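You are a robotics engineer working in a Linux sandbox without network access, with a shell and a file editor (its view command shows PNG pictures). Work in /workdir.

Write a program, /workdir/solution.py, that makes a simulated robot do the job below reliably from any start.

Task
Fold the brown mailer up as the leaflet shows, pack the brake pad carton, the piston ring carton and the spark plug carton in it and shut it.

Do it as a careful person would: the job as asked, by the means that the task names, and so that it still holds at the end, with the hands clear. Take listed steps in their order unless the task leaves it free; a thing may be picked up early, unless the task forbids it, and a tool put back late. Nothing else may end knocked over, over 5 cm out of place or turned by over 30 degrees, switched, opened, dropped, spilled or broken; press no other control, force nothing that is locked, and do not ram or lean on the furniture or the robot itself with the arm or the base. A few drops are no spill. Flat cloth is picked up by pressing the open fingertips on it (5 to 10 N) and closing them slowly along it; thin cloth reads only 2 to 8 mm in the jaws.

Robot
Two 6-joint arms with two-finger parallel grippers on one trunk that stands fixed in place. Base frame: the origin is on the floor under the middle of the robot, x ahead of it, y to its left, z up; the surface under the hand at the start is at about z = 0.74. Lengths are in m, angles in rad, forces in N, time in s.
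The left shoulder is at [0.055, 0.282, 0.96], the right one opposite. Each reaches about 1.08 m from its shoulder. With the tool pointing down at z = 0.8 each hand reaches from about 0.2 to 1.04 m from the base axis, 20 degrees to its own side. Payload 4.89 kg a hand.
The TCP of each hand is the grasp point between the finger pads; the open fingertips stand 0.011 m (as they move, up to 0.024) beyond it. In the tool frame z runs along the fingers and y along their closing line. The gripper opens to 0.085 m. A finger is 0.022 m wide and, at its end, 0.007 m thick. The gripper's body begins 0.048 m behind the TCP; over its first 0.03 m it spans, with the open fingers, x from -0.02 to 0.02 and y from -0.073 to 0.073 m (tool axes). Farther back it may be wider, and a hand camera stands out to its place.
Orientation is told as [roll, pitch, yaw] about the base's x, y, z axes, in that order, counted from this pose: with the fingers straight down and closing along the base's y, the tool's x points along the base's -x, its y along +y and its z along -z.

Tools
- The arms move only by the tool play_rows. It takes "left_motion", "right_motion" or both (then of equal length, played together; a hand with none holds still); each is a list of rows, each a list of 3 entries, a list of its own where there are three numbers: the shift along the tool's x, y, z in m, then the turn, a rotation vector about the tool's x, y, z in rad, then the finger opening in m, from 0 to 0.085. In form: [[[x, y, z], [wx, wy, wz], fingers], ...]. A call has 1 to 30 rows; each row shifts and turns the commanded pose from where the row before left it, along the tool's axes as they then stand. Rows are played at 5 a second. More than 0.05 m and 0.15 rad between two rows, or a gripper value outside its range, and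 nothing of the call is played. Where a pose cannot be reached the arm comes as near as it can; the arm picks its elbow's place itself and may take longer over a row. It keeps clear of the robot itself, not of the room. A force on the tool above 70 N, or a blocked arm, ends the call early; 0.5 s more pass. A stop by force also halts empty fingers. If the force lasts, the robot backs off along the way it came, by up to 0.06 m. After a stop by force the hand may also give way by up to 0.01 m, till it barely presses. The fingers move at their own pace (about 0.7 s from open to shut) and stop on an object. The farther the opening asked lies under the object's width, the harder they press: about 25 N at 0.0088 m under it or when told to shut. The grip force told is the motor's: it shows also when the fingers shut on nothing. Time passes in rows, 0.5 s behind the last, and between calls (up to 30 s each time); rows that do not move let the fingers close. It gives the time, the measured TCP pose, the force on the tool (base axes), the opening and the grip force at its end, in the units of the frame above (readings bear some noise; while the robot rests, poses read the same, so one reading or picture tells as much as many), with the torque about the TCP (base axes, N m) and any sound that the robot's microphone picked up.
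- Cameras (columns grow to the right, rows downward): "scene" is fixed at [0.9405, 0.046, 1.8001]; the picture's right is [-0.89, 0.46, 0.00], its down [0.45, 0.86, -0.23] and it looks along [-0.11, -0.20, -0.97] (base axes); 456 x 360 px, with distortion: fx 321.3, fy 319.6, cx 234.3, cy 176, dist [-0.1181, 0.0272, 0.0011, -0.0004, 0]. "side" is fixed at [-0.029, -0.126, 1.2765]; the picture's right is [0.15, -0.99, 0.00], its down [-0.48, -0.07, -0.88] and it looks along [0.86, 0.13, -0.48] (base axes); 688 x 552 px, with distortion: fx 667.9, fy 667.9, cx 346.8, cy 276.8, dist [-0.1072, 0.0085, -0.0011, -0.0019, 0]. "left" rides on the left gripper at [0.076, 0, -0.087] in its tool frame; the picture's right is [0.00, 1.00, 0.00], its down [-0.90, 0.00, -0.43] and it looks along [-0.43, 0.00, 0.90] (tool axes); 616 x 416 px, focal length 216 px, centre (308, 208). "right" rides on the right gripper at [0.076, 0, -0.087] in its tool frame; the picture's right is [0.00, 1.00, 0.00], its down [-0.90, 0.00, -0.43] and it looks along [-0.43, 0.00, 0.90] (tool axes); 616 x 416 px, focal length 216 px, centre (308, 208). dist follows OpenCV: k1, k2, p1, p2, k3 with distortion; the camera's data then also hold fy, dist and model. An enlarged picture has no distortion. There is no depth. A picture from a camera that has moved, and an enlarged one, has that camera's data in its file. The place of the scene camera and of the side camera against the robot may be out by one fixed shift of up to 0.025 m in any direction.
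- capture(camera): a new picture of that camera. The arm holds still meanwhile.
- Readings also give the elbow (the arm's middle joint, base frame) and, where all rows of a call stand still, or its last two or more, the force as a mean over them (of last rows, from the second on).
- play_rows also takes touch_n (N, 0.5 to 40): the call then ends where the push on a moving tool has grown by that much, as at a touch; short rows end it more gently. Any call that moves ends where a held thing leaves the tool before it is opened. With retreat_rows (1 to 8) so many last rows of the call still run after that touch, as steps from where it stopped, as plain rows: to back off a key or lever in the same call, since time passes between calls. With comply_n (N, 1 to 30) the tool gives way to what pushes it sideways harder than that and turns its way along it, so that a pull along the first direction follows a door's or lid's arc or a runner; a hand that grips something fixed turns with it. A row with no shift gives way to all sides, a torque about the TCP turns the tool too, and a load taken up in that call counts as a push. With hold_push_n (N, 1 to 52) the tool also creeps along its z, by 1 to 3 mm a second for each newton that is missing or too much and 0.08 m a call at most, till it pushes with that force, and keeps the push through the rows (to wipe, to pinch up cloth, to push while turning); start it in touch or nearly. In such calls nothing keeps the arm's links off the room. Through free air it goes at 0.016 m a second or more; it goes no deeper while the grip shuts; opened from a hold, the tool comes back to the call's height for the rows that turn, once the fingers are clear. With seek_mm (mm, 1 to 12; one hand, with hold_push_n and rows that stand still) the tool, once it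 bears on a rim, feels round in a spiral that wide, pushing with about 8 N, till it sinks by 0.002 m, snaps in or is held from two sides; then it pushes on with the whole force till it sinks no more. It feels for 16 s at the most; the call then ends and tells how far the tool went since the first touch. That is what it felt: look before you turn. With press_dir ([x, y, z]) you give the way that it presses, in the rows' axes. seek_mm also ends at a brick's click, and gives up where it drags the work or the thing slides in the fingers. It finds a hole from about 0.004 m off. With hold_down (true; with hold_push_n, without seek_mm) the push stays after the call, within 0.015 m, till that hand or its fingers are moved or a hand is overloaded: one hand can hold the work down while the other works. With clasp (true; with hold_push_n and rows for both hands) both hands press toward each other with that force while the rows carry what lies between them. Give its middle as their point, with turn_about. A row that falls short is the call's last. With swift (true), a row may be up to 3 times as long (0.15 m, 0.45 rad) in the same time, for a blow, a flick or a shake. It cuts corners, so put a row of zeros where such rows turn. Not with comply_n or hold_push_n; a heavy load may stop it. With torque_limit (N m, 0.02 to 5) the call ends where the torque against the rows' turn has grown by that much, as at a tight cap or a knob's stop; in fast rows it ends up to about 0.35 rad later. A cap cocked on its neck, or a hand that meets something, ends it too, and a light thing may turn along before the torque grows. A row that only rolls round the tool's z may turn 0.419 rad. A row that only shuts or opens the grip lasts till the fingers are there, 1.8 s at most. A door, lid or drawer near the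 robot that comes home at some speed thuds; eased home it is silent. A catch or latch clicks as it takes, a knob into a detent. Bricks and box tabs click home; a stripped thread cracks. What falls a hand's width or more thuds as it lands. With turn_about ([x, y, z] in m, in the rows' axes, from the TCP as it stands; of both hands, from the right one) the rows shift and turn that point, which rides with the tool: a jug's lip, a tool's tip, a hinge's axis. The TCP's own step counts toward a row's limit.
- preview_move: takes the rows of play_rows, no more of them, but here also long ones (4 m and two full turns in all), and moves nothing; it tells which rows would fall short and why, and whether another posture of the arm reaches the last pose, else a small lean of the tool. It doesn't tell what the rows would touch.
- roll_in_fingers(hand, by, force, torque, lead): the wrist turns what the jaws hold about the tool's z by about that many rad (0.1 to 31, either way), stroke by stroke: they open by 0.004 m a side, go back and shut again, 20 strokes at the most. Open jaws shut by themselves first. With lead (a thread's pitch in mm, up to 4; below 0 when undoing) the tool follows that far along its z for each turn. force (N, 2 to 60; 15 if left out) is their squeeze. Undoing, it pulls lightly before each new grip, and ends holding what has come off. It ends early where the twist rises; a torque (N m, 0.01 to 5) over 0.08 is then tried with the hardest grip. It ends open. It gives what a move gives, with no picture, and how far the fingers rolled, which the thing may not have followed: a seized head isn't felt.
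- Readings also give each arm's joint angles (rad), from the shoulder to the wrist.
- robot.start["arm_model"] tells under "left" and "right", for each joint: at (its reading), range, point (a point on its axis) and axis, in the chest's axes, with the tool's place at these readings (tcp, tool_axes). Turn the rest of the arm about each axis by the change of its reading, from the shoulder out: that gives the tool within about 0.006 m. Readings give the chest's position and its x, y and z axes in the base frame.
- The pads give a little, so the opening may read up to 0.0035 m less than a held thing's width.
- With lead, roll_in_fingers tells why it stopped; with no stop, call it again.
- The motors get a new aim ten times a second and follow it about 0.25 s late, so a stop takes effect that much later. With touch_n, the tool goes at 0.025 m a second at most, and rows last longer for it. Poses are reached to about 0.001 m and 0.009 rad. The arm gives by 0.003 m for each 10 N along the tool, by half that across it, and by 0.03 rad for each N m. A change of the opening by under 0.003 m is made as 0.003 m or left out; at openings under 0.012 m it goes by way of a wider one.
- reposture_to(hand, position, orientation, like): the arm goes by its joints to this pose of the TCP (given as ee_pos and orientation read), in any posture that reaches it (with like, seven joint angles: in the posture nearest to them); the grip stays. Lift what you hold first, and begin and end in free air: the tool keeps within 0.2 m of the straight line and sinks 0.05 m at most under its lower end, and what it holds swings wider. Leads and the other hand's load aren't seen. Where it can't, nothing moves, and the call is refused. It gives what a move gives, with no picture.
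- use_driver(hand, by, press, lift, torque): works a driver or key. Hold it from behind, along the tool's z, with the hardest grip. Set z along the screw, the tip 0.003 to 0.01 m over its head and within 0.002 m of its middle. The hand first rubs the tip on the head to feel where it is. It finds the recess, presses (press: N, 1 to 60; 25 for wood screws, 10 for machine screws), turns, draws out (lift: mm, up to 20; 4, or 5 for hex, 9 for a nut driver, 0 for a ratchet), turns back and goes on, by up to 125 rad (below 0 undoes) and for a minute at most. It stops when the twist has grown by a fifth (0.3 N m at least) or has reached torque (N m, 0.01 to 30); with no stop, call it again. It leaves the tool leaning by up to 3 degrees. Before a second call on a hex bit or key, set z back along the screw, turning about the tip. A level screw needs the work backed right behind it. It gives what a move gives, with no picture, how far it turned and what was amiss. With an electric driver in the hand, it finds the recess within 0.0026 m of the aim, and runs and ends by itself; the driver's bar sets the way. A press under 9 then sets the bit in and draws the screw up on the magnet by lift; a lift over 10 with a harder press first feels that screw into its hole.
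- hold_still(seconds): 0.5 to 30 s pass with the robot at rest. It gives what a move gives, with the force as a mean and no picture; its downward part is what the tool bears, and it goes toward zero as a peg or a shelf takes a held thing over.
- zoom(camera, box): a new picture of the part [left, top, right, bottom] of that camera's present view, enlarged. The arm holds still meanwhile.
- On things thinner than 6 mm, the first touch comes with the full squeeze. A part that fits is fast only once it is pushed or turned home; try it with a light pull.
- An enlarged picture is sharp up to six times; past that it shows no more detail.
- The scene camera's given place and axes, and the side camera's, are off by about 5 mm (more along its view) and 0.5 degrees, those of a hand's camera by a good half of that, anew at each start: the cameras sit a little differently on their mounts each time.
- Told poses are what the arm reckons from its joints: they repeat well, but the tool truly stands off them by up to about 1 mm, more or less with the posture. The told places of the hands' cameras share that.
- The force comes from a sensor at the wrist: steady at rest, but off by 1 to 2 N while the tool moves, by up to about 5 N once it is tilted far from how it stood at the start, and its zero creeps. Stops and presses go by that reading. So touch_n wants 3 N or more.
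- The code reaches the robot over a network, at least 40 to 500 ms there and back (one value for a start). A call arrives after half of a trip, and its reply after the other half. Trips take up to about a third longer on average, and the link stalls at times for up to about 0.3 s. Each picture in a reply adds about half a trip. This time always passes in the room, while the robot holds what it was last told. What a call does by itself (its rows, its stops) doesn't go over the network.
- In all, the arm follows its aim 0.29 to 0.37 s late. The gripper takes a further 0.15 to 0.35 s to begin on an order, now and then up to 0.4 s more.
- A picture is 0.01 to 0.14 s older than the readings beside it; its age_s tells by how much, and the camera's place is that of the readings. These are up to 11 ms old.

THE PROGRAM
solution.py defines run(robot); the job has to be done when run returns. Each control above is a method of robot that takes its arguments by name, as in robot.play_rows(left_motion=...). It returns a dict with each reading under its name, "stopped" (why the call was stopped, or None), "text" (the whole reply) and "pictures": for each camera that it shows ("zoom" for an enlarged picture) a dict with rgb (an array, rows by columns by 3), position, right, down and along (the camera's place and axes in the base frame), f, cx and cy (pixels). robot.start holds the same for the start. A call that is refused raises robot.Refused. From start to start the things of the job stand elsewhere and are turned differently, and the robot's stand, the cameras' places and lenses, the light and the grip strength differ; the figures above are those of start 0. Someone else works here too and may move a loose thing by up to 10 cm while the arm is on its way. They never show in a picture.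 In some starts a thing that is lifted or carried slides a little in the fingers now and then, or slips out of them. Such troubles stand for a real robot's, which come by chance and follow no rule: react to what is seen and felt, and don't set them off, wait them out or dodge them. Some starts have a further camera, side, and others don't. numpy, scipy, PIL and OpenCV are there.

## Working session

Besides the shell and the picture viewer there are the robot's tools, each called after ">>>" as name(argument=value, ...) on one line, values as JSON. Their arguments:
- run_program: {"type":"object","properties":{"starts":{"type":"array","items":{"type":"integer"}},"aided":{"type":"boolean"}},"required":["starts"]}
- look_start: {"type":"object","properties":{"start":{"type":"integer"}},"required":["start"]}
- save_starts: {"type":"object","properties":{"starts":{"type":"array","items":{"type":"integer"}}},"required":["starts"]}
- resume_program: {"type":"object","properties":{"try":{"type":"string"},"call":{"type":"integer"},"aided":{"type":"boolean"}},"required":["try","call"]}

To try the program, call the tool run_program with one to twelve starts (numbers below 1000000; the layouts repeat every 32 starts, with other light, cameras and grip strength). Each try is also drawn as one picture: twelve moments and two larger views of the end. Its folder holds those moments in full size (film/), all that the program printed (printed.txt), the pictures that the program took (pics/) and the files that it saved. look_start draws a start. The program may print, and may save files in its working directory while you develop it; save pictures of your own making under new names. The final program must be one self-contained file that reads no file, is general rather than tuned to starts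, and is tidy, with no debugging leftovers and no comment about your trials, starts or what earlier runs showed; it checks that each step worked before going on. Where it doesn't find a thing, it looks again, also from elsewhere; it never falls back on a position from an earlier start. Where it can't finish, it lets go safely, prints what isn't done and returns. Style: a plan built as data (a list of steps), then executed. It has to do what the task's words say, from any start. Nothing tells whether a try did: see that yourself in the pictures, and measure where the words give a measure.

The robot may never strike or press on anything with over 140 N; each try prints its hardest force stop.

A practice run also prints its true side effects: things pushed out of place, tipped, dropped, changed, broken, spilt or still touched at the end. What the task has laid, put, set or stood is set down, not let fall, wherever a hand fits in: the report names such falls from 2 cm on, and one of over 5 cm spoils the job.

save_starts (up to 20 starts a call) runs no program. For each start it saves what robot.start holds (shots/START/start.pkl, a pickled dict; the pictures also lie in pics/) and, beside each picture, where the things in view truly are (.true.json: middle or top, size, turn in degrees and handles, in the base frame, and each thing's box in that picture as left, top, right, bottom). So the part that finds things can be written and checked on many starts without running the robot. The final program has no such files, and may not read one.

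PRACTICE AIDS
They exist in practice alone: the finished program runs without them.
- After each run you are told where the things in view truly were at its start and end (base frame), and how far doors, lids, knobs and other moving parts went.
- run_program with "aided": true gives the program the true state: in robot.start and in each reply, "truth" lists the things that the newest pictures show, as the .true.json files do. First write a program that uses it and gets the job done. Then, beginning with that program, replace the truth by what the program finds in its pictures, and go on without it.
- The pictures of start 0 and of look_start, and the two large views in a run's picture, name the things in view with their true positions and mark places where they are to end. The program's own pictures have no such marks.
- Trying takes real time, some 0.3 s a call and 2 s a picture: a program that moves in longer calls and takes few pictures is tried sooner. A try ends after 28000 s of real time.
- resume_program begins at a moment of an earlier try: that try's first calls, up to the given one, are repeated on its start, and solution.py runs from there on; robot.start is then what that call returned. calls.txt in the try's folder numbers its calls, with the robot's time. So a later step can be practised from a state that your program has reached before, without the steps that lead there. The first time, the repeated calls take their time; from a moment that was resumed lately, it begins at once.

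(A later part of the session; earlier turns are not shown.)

```bash
cd /workdir && cat src/c_plan.py
```

```text
# --------------------------------------------------------------------------- poses in the mailer frame

LID_HINGE = np.array([0, 59.7, 54.5])
LID_LENGTH = 114.4


def standby(side):
    return hand_pose((215 * side, 60, 130), -90, (12 * side, 0))


def on_floor(z):
    return hand_pose((-48, 3, z), -90, gap=70)


def on_right_lining(z):
    return hand_pose((180, 0, z), 0, (15, 0), 70, part=(11, 0, 0))


def on_blank(y, z):
    """Spread fingertips that come low from the front, so that the lid can swing over them."""
    return hand_pose((0, y, z), -90, (0, -38 if y < -50 else -58), 85, part=(11, 0, 0))


def under_lid(angle):
    x, radius, azimuth, *lean = blend([(22, -107, 125, 180, -52, 0), (45, -107, 120, 165, -55, 8),
                                       (65, -100, 110, 135, -55, 22), (85, -75, 100, 105, -52, 18),
                                       (110, -60, 90, 90, -45, 5), (125, -35, 70, 90, -32, 5),
                                       (140, 0, 50, 90, -10, 10)], angle)
    return hand_pose((x, 59 + radius * cos(angle), radius * sin(angle)), azimuth, lean, part=(-11, 0, 0))


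def against_lid(angle, way):
    """The left fingertips on the raised lid, to tip it toward the front (way 1) or the back (way -1)."""
    y, z = place((59, HALF_CARD, angle), (110, -way * HALF_CARD))
    return pushing((-65, y, z), np.array([0, -way, 0]), 180, (-20, 45 * way))


def under_front_wall(angle):
    y, z = place((59, HALF_CARD, angle), (43, -HALF_CARD))
    return hand_pose((55, -y, z), -90, (0, -45), part=(-11, 0, 0))


def behind_ear(side, wall, slope, angle, spare=0):
    """At an ear, bent by `angle`, of the front or back wall that stands at `slope`."""
    end = 1 if wall == "back" else -1
    x, inward = place((95, 0, angle), (40, -12 - spare))
    y, z = place((59, HALF_CARD, slope), (24, inward))
    outward, back = blend([(0, 28, 5), (60, 32, -15), (100, 25, -28), (150, 16, -30)], angle) \
        if wall == "back" else (10, 0.6 * (slope - 90))
    return hand_pose((x * side, y * end, z), 90 - 90 * side, (outward * side, back))


def on_front_wall(angle, gap=0):
    return hand_pose((55, -59 - 14 * cos(angle), HALF_CARD + 14 * sin(angle)), 0, (0, angle - 90), gap)


def at_side(side, x, z, lean=50, gap=0):
    """Coming from one side, with the inner fingertip at a point."""
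    return hand_pose((x * side, 0, z), -90, (lean * side, 0), gap, part=(0, side * gap / 2, 0))


def under_side_wall(side, angle):
    return at_side(side, *place((98.3, HALF_CARD, angle), (96, -8)))


def on_lining(side, angle, radius, lean, gap):
    return at_side(side, *place((98.3, 54.5, angle), (3, radius)), lean, gap)


def astride(side, x, z, gap=0):
    return hand_pose((x * side, 0, z), -90, gap=gap)


def on_left_wall(z):
    return hand_pose((-103, -10, z), 180, (-25, 0), 50)


def tipped(angle):
    """The direction that lies tipped by an angle from straight up toward the front."""
    return np.array([0, -sin(angle), cos(angle)])


def on_tuck(side, lid=0, tuck=0, gap=0, out=14):
    point = LID_HINGE + (40 * side, 0, 0) + LID_LENGTH * tipped(lid) + out * tipped(lid + tuck)
    return hand_pose(point, 90 - 90 * side, (0, -lid - tuck), gap)


def behind_wing(side, angle, spare=0):
    x, forward = place((87, 0, angle), (30, -HALF_CARD - spare))
    outward, back = blend([(0, 15, 15), (90, 30, -12), (175, 22, -32)], angle)
    direction = np.array([-side * sin(angle), -cos(angle), 0])
    return pushing(LID_HINGE + (x * side, -forward, 72), direction, 90 - 90 * side, (outward * side, back))


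def on_lid(lid, inset, lean, gap):
    """The rear fingertip on the lid's outside, `inset` from the tuck flap's crease."""
    point = LID_HINGE + (LID_LENGTH - inset) * tipped(lid) - HALF_CARD * tipped(lid + 90)
    return hand_pose(point + gap / 2 * tipped(90 - lean), 0, (0, lean), gap)


def on_lid_and_tuck(lid, tuck, gap):
    """The rear fingertip on the lid and the front one on the tuck flap."""
    crease = LID_HINGE + LID_LENGTH * tipped(lid)
    point = crease + 30 * tipped(lid + tuck) - HALF_CARD * tipped(lid + tuck + 90)
    slant = lid + np.degrees(np.arcsin(((point - crease) @ tipped(lid + 90) + HALF_CARD) / gap))
    return hand_pose(point - gap / 2 * tipped(slant), 0, (0, 90 - slant), gap)


# --------------------------------------------------------------------------- planning

EDGE_DISTANCE = 73
BALANCE = (0, 50, 0)
MARGIN = 15

# The ground that the hands pass low over while they fold the mailer.
WORK_AREA = np.array([point for point in product(range(-345, 346, 10), range(-80, 261, 10))
                      if abs(point[1]) <= 20 or abs(point[0]) <= 165])

Grasp = namedtuple("Grasp", "carton side turn lean tilt opening depth")


def blank_holds():
    """Ways to hold the flat blank between two fingertips that stand in notches of its outline."""
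    wing, tuck, back, front = (120.5, 121.7, 20), (98, 232.8, 35), (164, 71, 45), (164, -71, -45)
    for pair, mirror in product(((wing, wing), (wing, tuck), (wing, front), (tuck, front), (back, front)), (1, -1)):
        notches = [(x * way, y, 90 + (outward - 90) * way) for (x, y, outward), way in zip(pair, (-mirror, mirror))]
        for left, right in (notches, notches[::-1]):
            for leans, azimuths in product(((0, 0), (0, 18), (18, 0)), product((0, 180), repeat=2)):
                yield dict(zip(HANDS, zip((left, right), azimuths, leans)))


def in_notch(hold, side, spot, out=0, z=0):
    notch, azimuth, lean = hold[side]
    pose = hand_pose((out - 11 + 3 * sin(lean), 0, z), azimuth, (-lean, 0), part=(-11 * cos(azimuth), 0, 0))
    return place_pose(compose(spot, notch), pose)


HOLDS = sorted(blank_holds(), key=lambda hold: hold[LEFT][2] + hold[RIGHT][2])
ENTRY = 26
HELD_BLANK = np.vstack([BLANK, *(place(notch, (ENTRY + 4, 0)) for notch in {hold[LEFT][0] for hold in HOLDS})])


def on_carton(grasp, spot, lift=0, gap=None):
    """The pose that holds a carton `lift` above a spot, or stands there with another gap."""
    lowest = 3 + 11 * sin(grasp.lean) + (grasp.opening / 2 + 6.5) * sin(abs(grasp.tilt))
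    z = max(grasp.carton.height - grasp.depth, lowest) + lift
    pose = hand_pose((0, 0, z), 0, (grasp.lean, grasp.tilt), gap or grasp.carton.width)
    return place_pose(compose(spot, (0, 0, grasp.turn)), pose)


def arm_spheres(side, pose):
    """Spheres (x, y, z, radius) around hand and arm at a base-frame pose, and the reach to spare."""
    axes, base, half = tool_axes(pose), ARM_BASE[side], pose[6] / 2
    wrist = pose[:3] - (242 + tip_offset(pose[6])) * axes[:, 2]
    swing = heading(wrist - base) - side * np.degrees(np.arcsin(134 / max(np.hypot(*(wrist - base)[:2]), 134)))
    ahead, outward = np.array([cos(swing), sin(swing), 0]), side * np.array([sin(swing), -cos(swing), 0])
    link = side * np.cross(outward, axes[:, 2])
    link /= np.linalg.norm(link)
    joint = wrist - 100 * link + 134 * outward
    stretch = np.linalg.norm(joint - base)
    rise = heading([(joint - base) @ ahead, (joint - base)[2]]) \
        + np.degrees(np.arccos(min((425 ** 2 + stretch ** 2 - 392 ** 2) / (850 * stretch), 1)))
    elbow = base + 425 * (ahead * cos(rise) + (0, 0, sin(rise)))
    twist = np.degrees(np.arccos(np.clip(-link @ axes[:, 0], -1, 1)))
    platform = np.hypot(max(joint[0] - 160, 0), max(joint[2] - 800, 0)) - 66

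    hand = np.array([(x, way * (half + 5.5), -back, 7) for x, way, back in product((-4, 4), (-1, 1), (7, 18, 30))]
                    + [(0, way * y, -back, size) for way in (-1, 1) for y, back, size in ((half + 17, 50, 15), (42, 86, 22))]
                    + [(80, 0, -122, 22), (-40, 0, -125, 18), (0, 0, -150, 40)])
    hand[:, :3] = hand[:, :3] @ axes.T + pose[:3]
    forearm = [wrist, wrist - 100 * link, joint - 60 * outward, joint + 58 * outward, *np.linspace(joint, elbow, 7)]
    upper_arm = [elbow - 70 * outward, *(np.linspace(elbow, base, 5) - 145 * outward)]
    spheres = np.vstack([hand, [(*point, 42) for point in forearm], [(*point, 60) for point in upper_arm]])
    return spheres, min(817 - stretch, stretch - 130, platform, 3 * (175 - twist))


class Site:
    """What is known to stand on the table, and what the arms can do among it."""

    def __init__(self, hands):
        self.hands = hands
        self.leaflet = self.mailer = self.work = None
        self.folds, self.cartons = {}, {}

    def clearance(self, points):
        """How far points are from the leaflet and from the wall behind the table."""
        x, y, z = points[:, :3].T
        left, right, front = self.leaflet
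        return np.minimum(np.max([left - x, x - right, front + z / 4 - y], axis=0), TABLE[1] + 20 - y)

    def arm(self, side, pose):
        """An arm's spheres at a pose, and its room to spare against its limits and the fixed things."""
        spheres, reach = arm_spheres(side, self.hands.to_base(pose))
        spheres = place(inverse(self.hands.table), spheres) - (0, 0, self.hands.table_height, 0)
        return spheres, min(reach, (self.clearance(spheres) - spheres[:, 3]).min()) - MARGIN

    def raised(self):
        return self.folds.get("back", 0) > 20

    def in_box(self, spot):
        return self.raised() and (np.abs(place(inverse(self.mailer), spot[:2])) < (90, 58)).all()

    def ground(self, spot):
        return 2 * HALF_CARD * self.in_box(spot)

    def outline(self, carton):
        return place(self.cartons[carton], rim_points(carton_shape(carton)))

    def work_spot(self):
        """Where to fold: square to the table, with the front wall over its edge, in reach of both arms."""
        hardest = ((LEFT, under_lid(22)), (LEFT, under_lid(85)), (LEFT, at_side(LEFT, 245, 10)), (LEFT, on_tuck(LEFT)),
                   (RIGHT, at_side(RIGHT, 245, 10)), (RIGHT, shifted(behind_wing(RIGHT, 0, 15), x=30)), (RIGHT, standby(RIGHT)),
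                   (RIGHT, on_blank(-EDGE_DISTANCE - 28, -11)), (RIGHT, on_blank(-18, 0)),
                   (RIGHT, shifted(behind_ear(RIGHT, "back", 81, 0, 45), x=25, z=45)))

        def merit(spot):
            room = min(self.arm(side, place_pose(spot, pose))[1] for side, pose in hardest)
            return min(room, 20) - abs(spot[0] - place(self.mailer, BALANCE)[0]) / 100

        return max((np.array([x, EDGE_DISTANCE, 0.0]) for x in range(240, TABLE[0] - 240, 5)), key=merit)

    def at_work(self):
        return (np.abs(compose(inverse(self.work), self.mailer)) < (12, 5, 2)).all()

    def swept(self, route):
        """The ground that the blank passes over on a route, and that the work then needs."""
        return np.concatenate([place(spot, HELD_BLANK) for spot in route] + [place(self.work, WORK_AREA)])

    def in_the_way(self, route):
        swept = self.swept(route)
        return [carton for carton in self.cartons if cdist(self.outline(carton)[::3, :2], swept).min() < 22]

    def routes(self):
        """Chains of spots that lead the blank to the work spot: straight there, or turning it on the way.

        The fingers have play in the notches, so each chain overshoots sideways and ends with a straight push.
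        """
        start, goal = compose(self.mailer, BALANCE), compose(self.work, BALANCE)
        end = [goal + (np.clip(goal[0] - start[0], -8, 8), 30, 0), goal]
        turning = [start[:2], *product(goal[0] + np.arange(-120, 81, 40), (150, 190, 230))]
        for stops in [(start, *end)] + [(start, np.r_[at, start[2]], np.r_[at, 0], *end) for at in turning]:
            legs = [np.linspace(a, b, int(np.abs((b - a) / (20, 20, 6)).max() + 1.9))[1:] for a, b in zip(stops, stops[1:])]
            yield [compose(middle, inverse(BALANCE)) for middle in np.vstack([start, *legs])]

    def effort(self, route):
        room = [self.clearance(np.c_[place(spot, BLANK), np.zeros(len(BLANK))]).min() for spot in route]
        return len(route) + 25 * len(self.in_the_way(route)) + 20 * max(0, min(room[0], 2 * MARGIN) - min(room))

    def strokes(self, route):
        """Splits a route into holds and the spots that each leads through. Empty if the arms can't follow it."""
        @cache
        def finger(side, grip, index):
            pose, entry = (in_notch({side: grip}, side, route[index], out, 50) for out in (0, ENTRY))
            spheres, room = self.arm(side, pose)
            return pose[:2], spheres, min(room, self.arm(side, entry)[1], *(pose[:2] - MARGIN), *(entry[:2] - 5))

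        def possible(hold, index):
            (left_tip, left, left_room), (right_tip, right, right_room) = (finger(*each, index) for each in hold.items())
            crossed = (right_tip - left_tip) @ (cos(-30), sin(-30)) < 60
            return min(left_room, right_room) > 0 and not crossed \
                and (cdist(left[:, :3], right[:, :3]) - left[:, 3:] - right[:, 3]).min() > 3 * MARGIN

        strokes, first = [], 0
        while first < len(route) - 1:
            ends = [next((k for k in range(first, len(route)) if not possible(hold, k)), len(route)) for hold in HOLDS]
            if max(ends) < first + 2:
                return []
            strokes.append((HOLDS[np.argmax(ends)], route[first:max(ends)]))
            first = max(ends) - 1
        return strokes

    def way_to_work(self):
        """The easiest route that the arms can follow, and its first stroke."""
        for route in sorted(self.routes(), key=self.effort):
            for stroke in self.strokes(route):
                return route, stroke
        raise Trouble("there is no room to slide the mailer")

    def side_of(self, spot):
        return RIGHT if spot[0] > self.work[0] else LEFT

    def berth(self, carton):
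        """A carton's x in the box. The brake pad carton goes to the side that it is brought from."""
        if carton == PISTON:
            return -50 * self.side_of(self.cartons[BRAKE])
        piston = place(inverse(self.mailer), self.cartons[PISTON][:2])[0]
        if carton == BRAKE:
            return -52 * np.sign(piston)
        return (piston + place(inverse(self.mailer), self.cartons[BRAKE][:2])[0]) / 2 - np.sign(piston)

    def grasp(self, carton, depth):
        """The best way to take a carton by its long sides."""
        spot = self.cartons[carton]
        side = self.side_of(spot)
        others = np.concatenate([place(self.mailer, rim_points(mailer_shape(self.folds))) - (0, 0, 8)]
                                + [self.outline(other) for other in self.cartons if other != carton])
        now = self.hands.unwound(side, self.hands.base_pose(side))[3]

        def merit(grasp):
            pose = on_carton(grasp, spot, gap=grasp.opening)
            spheres, room = self.arm(side, pose)
            free = (cdist(spheres[:, :3], others) - spheres[:, 3:]).min()
            twist = abs(self.hands.unwound(side, self.hands.to_base(pose))[3] - now)
            return 10 * min(room, 0) + 6 * min(free, 4) + grasp.opening - grasp.lean - 5 * abs(grasp.tilt) - twist / 20

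        turns = range(0, 360, 90 if carton.length == carton.width else 180)
        return max((Grasp(carton, side, turn, lean, tilt, carton.width + spare, depth)
                    for turn, lean, tilt, spare in product(turns, (8, 16, 24, 32), (0, -8, 8), (24, 12))), key=merit)

    def parking(self, grasp, start, route):
        """The nearest free spot for a carton, out of the way of a route."""
        swept = self.swept(route)[::2]
        others = [spot[:2] for spot in self.cartons.values()]

        def merit(spot):
            room = min(self.arm(grasp.side, on_carton(grasp, spot))[1], cdist([spot[:2]], swept).min() - 80,
                       self.clearance(np.array([[*spot[:2], 0]]))[0] - 80,
                       *(np.linalg.norm(other - spot[:2]) - 115 for other in others))
            return 20 * min(room, 0) - np.linalg.norm(spot[:2] - start)

        spots = [np.array([x, y, -90.0]) for x, y in product(*(range(55, size - 50, 25) for size in TABLE))]
        return max((spot for spot in spots if self.side_of(spot) == grasp.side), key=merit)
```

```bash
cd /workdir && cat src/d_job.py
```

```text
# --------------------------------------------------------------------------- the job

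def camera_pose(point, azimuth, lean=(0, 0)):
    return hand_pose(point, azimuth, lean, part=(76, 0, -111))


TRIES = 4
UPRIGHT = 88
LOOKOUTS = (
    {LEFT: camera_pose((230, 70, 440), 90, (0, -33)), RIGHT: camera_pose((600, 50, 420), 90, (0, -33))},
    {LEFT: camera_pose((100, 280, 400), 180, (-10, 0)), RIGHT: camera_pose((640, 60, 400), -90, (-15, -10))},
)


class Job:
    """The steps of the work. Each begins and ends with the hands clear of the mailer."""

    def __init__(self, robot):
        self.robot = robot
        self.hands = Hands(robot)
        self.site = Site(self.hands)
        self.mounts = {side: np.zeros(6) for side in HANDS}

    # Looking

    def views(self, *sides):
        return [View(self.robot.capture(camera=HANDS[side])["pictures"][HANDS[side]], self.hands, self.mounts[side])
                for side in sides or HANDS]

    def views_from(self, poses):
        self.hands.frame = np.zeros(3)
        self.hands.move_both({side: [pose] for side, pose in poses.items()})
        return self.views()

    def views_of_blank(self):
        x, y, _ = place(self.site.mailer, BALANCE)
        return self.views_from({LEFT: camera_pose((x - 200, min(y, 300), 300), 180, (-10, 0)),
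                                RIGHT: camera_pose((min(x + 130, 620), max(y - 170, 20), 300), -60)})

    def see_mailer(self, views, bent=()):
        """Finds the mailer anew, and measures the creases that should have been bent to the given angles."""
        site, bent = self.site, dict(bent)

        def measured(spot):
            folds = {**site.folds, **bent}
            for name, angle in bent.items():
                low, high = sorted((site.folds.get(name, 0), angle))
                seen = measure_fold(views, spot, folds, name, np.arange(low - 9, high + 12, 3))
                folds[name] = 90 if name.endswith("wall") and abs(seen - 90) < 9 else seen
            return folds

        def fitted(spot, folds):
            return match(views, "card", mailer_shape, spot, folds, [name for name in ("front", "back", "lid") if name in folds])

        guesses = [follow_mailer(views, site.mailer, folds) for folds in (measured(site.mailer), {**site.folds, **bent})]
        spot = fitted(*max(guesses, key=lambda guess: guess.support)[:2]).spot
        fit = fitted(spot, measured(spot))
        if fit.support < 30:
            raise Trouble("the mailer can't be made out")
        site.mailer, site.folds = fit.spot, fit.folds
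        self.hands.frame = site.mailer
        return fit.support

    def see_cartons(self, views, cartons=CARTONS):
        """Notes where the views show cartons, and returns those that they don't show."""
        spots = {carton: find_carton(views, carton, self.site.ground) for carton in cartons}
        self.site.cartons.update({carton: spot for carton, spot in spots.items() if spot is not None})
        return [carton for carton, spot in spots.items() if spot is None]

    def see_blank(self):
        views = self.views_of_blank()
        self.see_mailer(views)
        self.see_cartons(views)

    def search(self):
        """Looks from one place after another for the cartons whose spots aren't known."""
        lost = [carton for carton in CARTONS if carton not in self.site.cartons]
        looks = [partial(self.views_from, poses) for poses in LOOKOUTS]
        if self.site.raised():
            looks = [partial(self.view_of_inside, LEFT), self.stand_by, *looks]
        for look in looks:
            lost = lost and self.see_cartons(look(), lost)
        if lost:
            raise Trouble(f"the {lost[0].name} is not in sight")

    def survey(self):
        hands, site = self.hands, self.site
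        hands.table = np.zeros(3)
        hands.table = find_table(View(self.robot.capture(camera="scene")["pictures"]["scene"], hands, np.zeros(6)))
        views = self.views_from(LOOKOUTS[0])
        site.mailer = find_blank(views)
        views += self.views_of_blank()
        spot = match(views, "card", mailer_shape, site.mailer, calibrate=True).spot
        corner = find_corner(views)
        hands.table, site.mailer = compose(hands.table, corner), compose(inverse(corner), spot)
        site.leaflet = find_leaflet(views)
        site.work = site.work_spot()
        self.see_cartons(views)
        self.search()

    def stand_by(self):
        """Takes both hands to the mailer's sides and returns their views."""
        hands = self.hands
        hands.frame = self.site.mailer
        paths = {}
        for side in HANDS:
            pose = hands.pose(side)
            raised = at_height(pose, max(pose[2], 95))
            paths[side] = [raised, shifted(raised, x=side * max(0, 215 - side * pose[0])), standby(side), None]
        hands.move_both(paths)
        hands.settle(*HANDS)
        return self.views()

    def view_of_inside(self, side):
        above = hand_pose((0, -10, 100), -90, (0, -8), 60)
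        outside = abs(self.hands.pose(side)[0]) > 100
        self.hands.move(side, *([shifted(above, x=215 * side)] if outside else []), above, None)
        return self.views(side)

    # Cartons

    def here(self, spot):
        """A table-frame spot in the frame that the hands now move in."""
        return compose(inverse(self.hands.frame), spot)

    def past_lid(self, side, pose):
        """The pose from which a hand can reach another without meeting the raised lid."""
        return shifted(pose, x=side * max(0, 235 - side * pose[0])) if self.site.raised() else pose

    def lift_over(self, spot):
        return 75 if self.site.raised() and abs(spot[0]) < 170 and abs(spot[1]) < 130 else 42

    def holding(self, grasp, spot, lift=0, gap=None):
        """The pose on a carton above a table-frame spot, in the frame that the hands now move in."""
        return on_carton(grasp, self.here(spot), self.site.ground(spot) + lift, gap)

    def check_grip(self, grasp):
        if abs(self.hands.gap(grasp.side) - grasp.carton.width) > 6:
            raise Trouble(f"the {grasp.carton.name} is not between the fingers")

    def pick_up(self, carton, depth):
        hands, site = self.hands, self.site
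        for look in range(5):
            grasp, spot = site.grasp(carton, depth), site.cartons.pop(carton)
            side, lift = grasp.side, self.lift_over(self.here(spot))
            over = self.holding(grasp, spot, lift + 10, grasp.opening)
            off = hands.pose(side) - over
            if look and np.linalg.norm(off[:3]) < 10 and abs(wrap(off[3])) < 10:
                break
            hands.move(side, *([self.past_lid(side, over)] if look == 0 else []), over, None)
            hands.settle(side)
            near = [other for other, at in site.cartons.items()
                    if np.linalg.norm((at - spot)[:2]) < 160 and site.in_box(at) == site.in_box(spot)]
            if carton in self.see_cartons(self.views(side), [carton, *near]):
                raise Trouble(f"the {carton.name} is no longer where it was")
        else:
            raise Trouble(f"the {carton.name} can't be made out well")
        hands.move(side, self.holding(grasp, spot, depth + 6, grasp.opening))
        if hands.move(side, self.holding(grasp, spot, 0, grasp.opening), touch_n=8):
            raise Trouble(f"a finger met something beside the {carton.name}")
        hands.squeeze[side] = 10
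        hands.move(side, self.holding(grasp, spot), None, None)
        self.check_grip(grasp)
        hands.move(side, self.holding(grasp, spot, lift), step=15)
        return grasp._replace(turn=0, tilt=0, depth=carton.height - on_carton(grasp, spot)[2])

    def set_down(self, grasp, spot, lowest=0):
        hands, side, carton, down = self.hands, grasp.side, grasp.carton, self.holding(grasp, spot, -0.5)
        self.check_grip(grasp)
        hands.move(side, at_height(down, max(down[2], lowest)), touch_n=5)
        pose = with_gap(hands.pose(side), carton.width + 4)
        hands.squeeze[side] = 0
        hands.move(side, pose, None, None)
        hands.move(side, at_height(pose, max(pose[2], 30)), at_height(pose, 85), step=20)
        self.site.cartons[carton] = spot

    def park(self, carton, route):
        self.hands.frame = np.zeros(3)
        grasp = self.pick_up(carton, 17)
        spot = self.site.parking(grasp, self.hands.pose(grasp.side)[:2], route)
        self.hands.move(grasp.side, self.holding(grasp, spot, self.lift_over(spot)), self.holding(grasp, spot, 20), step=30)
        self.set_down(grasp, spot)

    # The flat blank

    def slide(self, hold, spots):
        """Sets two fingertips on the table in notches of the blank and leads it through spots."""
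        hands, site = self.hands, self.site
        hands.frame = np.zeros(3)
        hands.move_both({side: [in_notch(hold, side, spots[0], ENTRY, z) for z in (70, 50)] for side in HANDS})
        self.see_mailer(self.views())
        if np.abs(compose(inverse(spots[0]), site.mailer)).max() > 8:
            return
        hands.frame, spots = np.zeros(3), [site.mailer, *spots[1:]]
        hands.move_both({side: [in_notch(hold, side, spots[0], ENTRY, 28)] for side in HANDS})
        for side in HANDS:
            hands.move(side, in_notch(hold, side, spots[0], ENTRY, 5), in_notch(hold, side, spots[0], ENTRY, -8), touch_n=4)
        heights = [(hands.pose(side, measured=True) - in_notch(hold, side, spots[0]))[2] for side in HANDS]
        if np.ptp(heights) > 2.2:
            raise Trouble("a fingertip did not come down on the table")
        z = np.mean(heights) + 0.1
        hands.move_both({side: [in_notch(hold, side, spots[0], out, z) for out in (ENTRY, 0)] + [None] for side in HANDS}, step=7)
        hands.move_both({side: [in_notch(hold, side, spot, 0, z) for spot in spots] + [None] for side in HANDS}, step=22)
        hands.move_both({side: [in_notch(hold, side, spots[-1], 5, z), None, in_notch(hold, side, spots[-1], 5, 55)]
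                         for side in HANDS})
        site.mailer = spots[-1]

    def bring_to_edge(self):
        site = self.site
        for _ in range(12):
            self.search()
            route, stroke = ([site.mailer], None) if site.at_work() else site.way_to_work()
            cartons = site.in_the_way(route)
            if cartons:
                self.park(cartons[0], route)
            elif stroke:
                self.slide(*stroke)
            else:
                return
            self.see_blank()
        raise Trouble("the mailer does not come to lie at the table's edge")

    # Walls

    def raise_back_wall(self):
        """Pressing the overhang down lifts the lid's end, so that a finger gets under it."""
        if not (self.site.at_work() or self.site.raised()):
            self.bring_to_edge()
            self.see_mailer(self.stand_by())
        hands, overhang = self.hands, -self.site.mailer[1] - 28
        hands.move_both({LEFT: [shifted(under_lid(22), x=-40, z=30), shifted(under_lid(22), x=-36)],
                         RIGHT: [on_blank(overhang, 50), on_blank(overhang, 6)]})
        hands.move(RIGHT, on_blank(overhang, -11), None, step=3)
        hands.move(LEFT, under_lid(22), step=15)
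        hands.move(RIGHT, on_blank(overhang, -1), step=2)
        hands.move(RIGHT, on_blank(overhang, 25), on_blank(-18, 25), on_blank(-18, 12), on_blank(-18, 5), step=20)
        hands.hold_down(RIGHT, 22)
        hands.move(LEFT, *map(under_lid, (33, 45, 55, 65, 75, 85)), None, step=15)
        hands.move(LEFT, *map(under_lid, (97, 110, 125)), None, step=15)
        hands.move(LEFT, *map(under_lid, (110, 97, 85, 75, 65, 55)), shifted(under_lid(50), x=-80, z=20), step=25)
        hands.ease_off(RIGHT)

    def crease_back_wall(self):
        """Folded almost flat onto the floor, the wall springs back no farther than upright."""
        hands = self.hands
        hands.move_both({LEFT: [shifted(under_lid(45), x=-70, z=10), under_lid(45)],
                         RIGHT: [on_right_lining(50), on_right_lining(6)]})
        hands.hold_down(RIGHT, 25)
        hands.move(LEFT, *map(under_lid, (55, 65, 75, 85, 97, 110, 125, 140)), None, step=20)
        hands.move(LEFT, shifted(under_lid(140), 0, -8, -22), *[None] * 20, step=6)
        hands.move(LEFT, *map(under_lid, (140, 125, 110, 97, 85, 75)), shifted(under_lid(70), x=-80, z=20), step=25)
        hands.ease_off(RIGHT)

    def hold_floor(self):
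        self.hands.move(LEFT, shifted(on_floor(115), -140, -35), shifted(on_floor(80), y=-35), shifted(on_floor(30), y=-20),
                        on_floor(5))
        self.hands.hold_down(LEFT, 25)

    def raise_front_wall(self):
        hands, below = self.hands, shifted(under_front_wall(0), y=2, z=-8)
        self.hold_floor()
        hands.move(RIGHT, shifted(below, 60, -35, 60), shifted(below, y=-30), None, below)
        hands.move(RIGHT, *map(under_front_wall, (0, 15, 30, 45)), None, step=8)
        hands.move(RIGHT, *map(under_front_wall, (60, 75, 90, 105, 120, 130, 143)), None, None, step=12)
        hands.move(RIGHT, *map(under_front_wall, (120, 100, 80, 60)), shifted(under_front_wall(60), 0, -30, 50), step=25)
        hands.move(RIGHT, shifted(standby(RIGHT), y=-110))
        hands.ease_off(LEFT)

    def sweep_ears(self, side, front_slope):
        hands = self.hands
        back, front = partial(behind_ear, side, "back", 81), partial(behind_ear, side, "front", front_slope)
        sweep = (*range(0, 136, 15), 172)
        hands.move(side, shifted(back(0, 45), x=25 * side, z=45), shifted(back(0, 45), x=-8 * side), None)
        hands.move(side, *map(back, sweep), None, step=20)
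        hands.move(side, *map(back, (135, 110, 85)), shifted(back(70), z=50), shifted(front(0, 16), z=65), front(0, 16))
        hands.move(side, *map(front, sweep), None)
        hands.move(side, *map(front, (135, 115)), shifted(front(100), z=55))

    def fold_right_ears(self):
        self.hold_floor()
        self.sweep_ears(RIGHT, self.site.folds["front"])
        self.hands.ease_off(LEFT)

    def fold_left_ears(self):
        self.take_front_wall()
        self.sweep_ears(LEFT, 72)
        self.leave_front_wall()

    def pinch(self, side, pose, what):
        self.hands.move(side, pose, None, None, None)
        if not 0.8 < self.hands.gap(side) < 16:
            raise Trouble(f"the fingers missed the {what}")

    def take_front_wall(self):
        slope = self.site.folds["front"]
        ready = on_front_wall(slope, 50)
        self.hands.move(RIGHT, shifted(ready, 100, -28, 95), shifted(ready, y=-28, z=70), shifted(ready, y=-3))
        self.pinch(RIGHT, on_front_wall(72), "front wall")

    def leave_front_wall(self):
        pose = with_gap(self.hands.pose(RIGHT), 40)
        self.hands.move(RIGHT, pose, None, None)
        self.hands.move(RIGHT, shifted(pose, *-75 * tool_axes(pose)[:, 2]))

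    def take_left_wall(self):
        self.hands.move(LEFT, shifted(astride(LEFT, 190, 120, 36), y=-10), astride(LEFT, 95, 80, 36), astride(LEFT, 95, 16, 36))
        self.pinch(LEFT, astride(LEFT, 95, 16), "left wall")

    def get_under_side(self, side):
        """The hand that holds the box tips it, and the other slips a finger under the raised side wall."""
        hands = self.hands
        level = hands.pose(-side)
        tilted = turned(level, (0, -8 * side, 0), np.array([-99 * side, 0, 0]))
        hands.move_both({side: [at_side(side, 245, 70), at_side(side, 240, 10)], -side: [None, tilted]})
        hands.move(side, at_side(side, 194, 10), None, step=15)
        hands.move_both({side: [under_side_wall(side, 20), under_side_wall(side, 32), None], -side: [None, level]}, step=10)

    def roll_over(self, side):
        """Raises a side wall and turns its lining over the ears. The fingers end astride the wall."""
        hands, lining = self.hands, partial(on_lining, side)
        hands.move(side, *(under_side_wall(side, angle) for angle in (45, 60, 75, 88)), None, step=15)
        hands.move(side, lining(-8, 40, 50, 55), lining(10, 40, 46, 55), lining(35, 41, 42, 55), lining(55, 44, 38, 57),
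                   None, step=10)
        hands.move(side, lining(80, 47, 34, 60), lining(95, 49, 28, 58), lining(110, 49, 22, 53), lining(125, 49, 12, 45),
                   astride(side, 81, 20, 38), astride(side, 85, 12, 30), None, step=10)

    def pinch_lining(self, side):
        """Squeezes the lining against its wall, which brings the tabs to their slots."""
        hands = self.hands
        for _ in range(3):
            hands.move(side, astride(side, 89, 10, 22), astride(side, 92.5, 10, 15), astride(side, 95, 11), None, None, step=10)
            closed = hands.gap(side) < 12
            hands.move(side, astride(side, 95 if closed else 88, 11, 30), None, None)
            if closed:
                break
        hands.move(side, astride(side, 95, 72, 30), None)

    def seat_tabs(self, side):
        hands, clicks = self.hands, self.hands.clicks
        hands.move(side, astride(side, 91, 70), None, None)
        for z in (46, 40):
            hands.move(side, astride(side, 91, 60))
            hands.move(side, astride(side, 91, z), None, step=4)
            seated = hands.clicks > clicks or hands.pose(side, measured=True)[2] < 55
            hands.move(side, astride(side, 91, 70))
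            if seated:
                self.site.folds.update({f"{HANDS[side]} {part}": 90 for part in ("front ear", "back ear", "rim", "lining")})
                return
        raise Trouble(f"the {HANDS[side]} wall's tabs did not click home")

    def set_back_wall(self):
        hands, slope = self.hands, self.site.folds["back"]
        way = 1 if slope < UPRIGHT else -1
        ready = against_lid(slope - 10 * way, way)
        hands.move(LEFT, shifted(ready, x=-130), ready, None)
        hands.settle(LEFT)
        hands.move(LEFT, against_lid(UPRIGHT + 1.5 * way, way), None, None, step=6)
        hands.move(LEFT, ready, shifted(ready, x=-150), standby(LEFT))

    def lock_wall(self, side):
        """The other hand holds the box. The lining only fits between upright front and back walls."""
        hands = self.hands
        if side == LEFT:
            self.take_front_wall()
            self.set_back_wall()
            hands.move(RIGHT, on_front_wall(UPRIGHT))
        else:
            self.take_left_wall()
        if self.site.folds.get(f"{HANDS[side]} wall", 0) < 75:
            self.get_under_side(side)
            self.roll_over(side)
        else:
            hands.move(side, *(astride(side, x, z, 40) for x, z in ((190, 120), (85, 80), (85, 12))), step=25)
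        self.pinch_lining(side)
        if side == RIGHT:
            hands.move(LEFT, with_gap(hands.pose(LEFT), 30), None)
        self.seat_tabs(side)
        if side == LEFT:
            self.leave_front_wall()

    # Packing

    def find_inside(self, carton, side):
        """Looks into the box, and returns a carton's spot in it with the turn counted from its proper one."""
        site, views = self.site, self.view_of_inside(side)
        self.see_mailer(views)
        if carton in self.see_cartons(views, [each for each, spot in site.cartons.items() if site.in_box(spot)]):
            del site.cartons[carton]
            raise Trouble(f"the {carton.name} is not in the box")
        x, y, yaw = self.here(site.cartons[carton])
        period = 90 if carton.length == carton.width else 180
        return x, y, (yaw + 90 + period / 2) % period - period / 2

    def carry_in(self, carton, depth, berth):
        """Sets a carton down as near to its berth as the fingers and the left forearm have room."""
        hands = self.hands
        inside = self.site.in_box(self.site.cartons[carton])
        grasp = self.pick_up(carton, depth)
        side = grasp.side
        spot = np.array([np.clip(berth, -28, 0 if (side, carton) == (LEFT, PISTON) else 28), 3, -90])
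        gate = on_carton(grasp, (235 * side, -5, -90), max(50, self.lift_over(hands.pose(side))))
        way_in = [] if inside else [self.past_lid(side, hands.pose(side)), gate, on_carton(grasp, (165 * side, -5, -90), 72)]
        hands.move(side, *way_in, on_carton(grasp, spot, 72), None, on_carton(grasp, spot, 40), step=30)
        self.set_down(grasp, compose(self.site.mailer, spot), BRAKE.height - 2 if carton == SPARK else 0)
        return side

    def push(self, side, carton, start, x):
        """Slides a carton along the box to x with a fingertip."""
        hands, way, z = self.hands, np.sign(x - start[0]), carton.height - 2

        def finger(middle, z, spare=7):
            return hand_pose((middle - way * (carton.width / 2 + 6.5 + spare), start[1], z), -90, (0, -8))

        hands.move(side, finger(start[0], 70), None, None, finger(start[0], 35))
        if hands.move(side, finger(start[0], z), touch_n=6):
            raise Trouble(f"there is no room for a finger beside the {carton.name}")
        hands.move(side, finger(x, z, 0), None, None, finger(x, z + 5, 2), None, step=6)
        hands.move(side, finger(x, 85))

    def pack(self, carton, depth):
        site = self.site
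        if len(site.cartons) < len(CARTONS):
            self.search()
            self.see_mailer(self.stand_by())
        berth = site.berth(carton)
        side = LEFT if site.in_box(site.cartons[carton]) else self.carry_in(carton, depth, berth)
        for attempt in range(5):
            x, y, turn = self.find_inside(carton, side)
            short = (berth - x) * np.sign(berth)
            if abs(turn) > 15 or abs(y - 3) > 54 - carton.length / 2 or abs(short) > 12 + abs(berth):
                self.see_mailer(self.stand_by())
                side = self.carry_in(carton, depth, berth)
            elif carton != SPARK and short > 2.5 + attempt / 2:
                self.push(side, carton, (x, y), berth)
            else:
                return
        raise Trouble(f"the {carton.name} does not come to lie in its place")

    # The lid

    def take_tuck(self, side):
        self.hands.move(side, hand_pose((190 * side, 20, 245), 90 - 90 * side, gap=60),
                        on_tuck(side, gap=60, out=76), on_tuck(side, gap=60))
        self.pinch(side, on_tuck(side), "lid")

    def fold_wing(self, side):
        hands, wing = self.hands, partial(behind_wing, side)
        self.take_tuck(-side)
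        hands.move(side, shifted(wing(0, 15), x=30 * side), wing(0, 15))
        hands.move(side, *map(wing, (*range(0, 161, 20), 175)), None, None)
        hands.move(side, wing(150), wing(120), wing(90, 10), shifted(wing(90), x=50 * side, z=20))
        hands.move(-side, on_tuck(-side, gap=50), None, None, on_tuck(-side, gap=50, out=76))

    def hold_left_wall(self):
        self.hands.move(LEFT, shifted(on_left_wall(90), x=-40), on_left_wall(58))
        self.hands.hold_down(LEFT, 20)

    def fold_tuck(self):
        hands = self.hands
        self.hold_left_wall()
        self.take_tuck(RIGHT)
        for lid, tuck in ((-3, 25), (-6, 50), (-9, 75), (-12, 108)):
            hands.move(RIGHT, on_tuck(RIGHT, lid, tuck), None)
        hands.move(RIGHT, on_tuck(RIGHT, -5, 75), on_tuck(RIGHT, 0, 52))
        hands.move(RIGHT, on_tuck(RIGHT, 0, 52, 60), None, None, on_tuck(RIGHT, 0, 52, 60, out=80))
        hands.ease_off(LEFT)

    def shut(self):
        """One finger brings the lid down while the other bends the tuck flap in behind the front wall."""
        hands, slope = self.hands, self.site.folds.get("lid", 0)
        self.hold_left_wall()
        if slope < 65:
            ready = on_lid(-5, 12, 10, 85)
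            hands.move(RIGHT, shifted(ready, 190, 0, 85), shifted(ready, z=70), ready, None)
            hands.move(RIGHT, on_lid(20, 18, 25, 85), on_lid(42, 25, 32, 85), None, on_lid(45, 55, 32, 85), None, step=15)
            for lid, tuck, gap in ((47, 55, 74), (49, 75, 68), (51, 95, 59), (54, 116, 51), (63, 116, 51), (72, 112, 51)):
                hands.move(RIGHT, on_lid_and_tuck(lid, tuck, gap), None, step=10)
        else:
            hands.move(RIGHT, on_lid(slope - 30, 45, 0, 51), on_lid(slope - 10, 45, 0, 51))
        hands.move(RIGHT, *(on_lid(lid, inset, 0, 51) for lid, inset in ((76, 45), (78, 25), (85, 25), (94, 25))), touch_n=9)
        height = hands.pose(RIGHT, measured=True)[2]
        hands.move(RIGHT, at_height(hands.pose(RIGHT), 125), step=15)
        hands.ease_off(LEFT)
        if height > 56:
            raise Trouble("the lid does not go all the way down")
        self.site.folds["tuck"] = 90

    # Carrying out steps

    def let_go(self):
        """Sets down what the hands carry, frees what they hold and draws them back the way that they point."""
        hands = self.hands
        for side in sorted(HANDS, key=lambda side: side == hands.holding_down):
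            hands.settle(side)
            gripping = hands.gap(side) > hands.opening[side] - hands.squeeze[side] + 1.5
            if gripping and hands.squeeze[side]:
                hands.move(side, at_height(hands.pose(side), 0), touch_n=5)
            hands.squeeze[side] = 0
            if gripping:
                hands.move(side, with_gap(hands.pose(side), min(hands.gap(side) + 10, 85)), None, None)
            pose = hands.pose(side)
            if pose[2] < 200:
                hands.move(side, shifted(pose, *-70 * tool_axes(pose)[:, 2]), step=20)
        hands.holding_down = None

    def check(self, step):
        """Looks at the mailer, and returns the step's creases that are not as they should be."""
        if step.action is Job.survey:
            return []
        if self.site.raised() or self.site.at_work():
            self.see_mailer(self.stand_by(), {name: np.mean(span) for name, span in step.folds.items()})
        else:
            self.see_blank()
        return [name for name, (low, high) in step.folds.items() if not low <= self.site.folds.get(name, 0) <= high]

    def perform(self, step):
        """Tries a step until it has worked. Returns None then, or else the last trouble."""
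        trouble = None
        for _ in range(TRIES):
            try:
                if trouble:
                    self.let_go()
                    self.check(step)
                step.action(self, *step.arguments)
                for name in self.check(step):
                    raise Trouble(f"the {name} panel does not stand as it should")
                return None
            except (Trouble, self.robot.Refused) as error:
                trouble = error
        return trouble


# A step's `folds` are the ranges that creases have to be seen in when it is done.
Step = namedtuple("Step", "title action arguments folds")

PLAN = [
    Step("find the things", Job.survey, (), {}),
    Step("slide the mailer to the table's edge", Job.bring_to_edge, (), {}),
    Step("raise the back wall", Job.raise_back_wall, (), {"back": (48, 72)}),
    Step("crease the back wall", Job.crease_back_wall, (), {"back": (87, 100)}),
    Step("raise the front wall", Job.raise_front_wall, (), {"front": (55, 85)}),
    Step("fold in the right ears", Job.fold_right_ears, (),
         {"back": (60, 100), "front": (40, 80), "right back ear": (75, 100), "right front ear": (75, 100)}),
    Step("fold in the left ears", Job.fold_left_ears, (),
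         {"front": (55, 85), "left back ear": (75, 100), "left front ear": (75, 100)}),
    Step("roll the left wall over and lock it", Job.lock_wall, (LEFT,),
         {"back": (80, 96), "front": (78, 98), "left wall": (80, 100)}),
    Step("roll the right wall over and lock it", Job.lock_wall, (RIGHT,), {"right wall": (80, 100)}),
    Step("pack the piston ring carton", Job.pack, (PISTON, 14), {}),
    Step("pack the brake pad carton", Job.pack, (BRAKE, 17), {}),
    Step("pack the spark plug carton", Job.pack, (SPARK, 10), {}),
    Step("fold the lid's right wing", Job.fold_wing, (RIGHT,), {"right wing": (80, 104)}),
    Step("fold the lid's left wing", Job.fold_wing, (LEFT,), {"left wing": (80, 104)}),
    Step("fold the tuck flap", Job.fold_tuck, (), {"tuck": (35, 70)}),
    Step("shut the lid", Job.shut, (), {"lid": (78, 104)}),
]


def run(robot):
    job = Job(robot)
    for number, step in enumerate(PLAN):
        trouble = job.perform(step)
        if trouble:
            with suppress(Trouble, robot.Refused):
                job.let_go()
            print(f"Stopped: {trouble}.")
            print("Not done: " + "; ".join(step.title for step in PLAN[number:]) + ".")
            return
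    print("The mailer is folded, packed and shut.")
```

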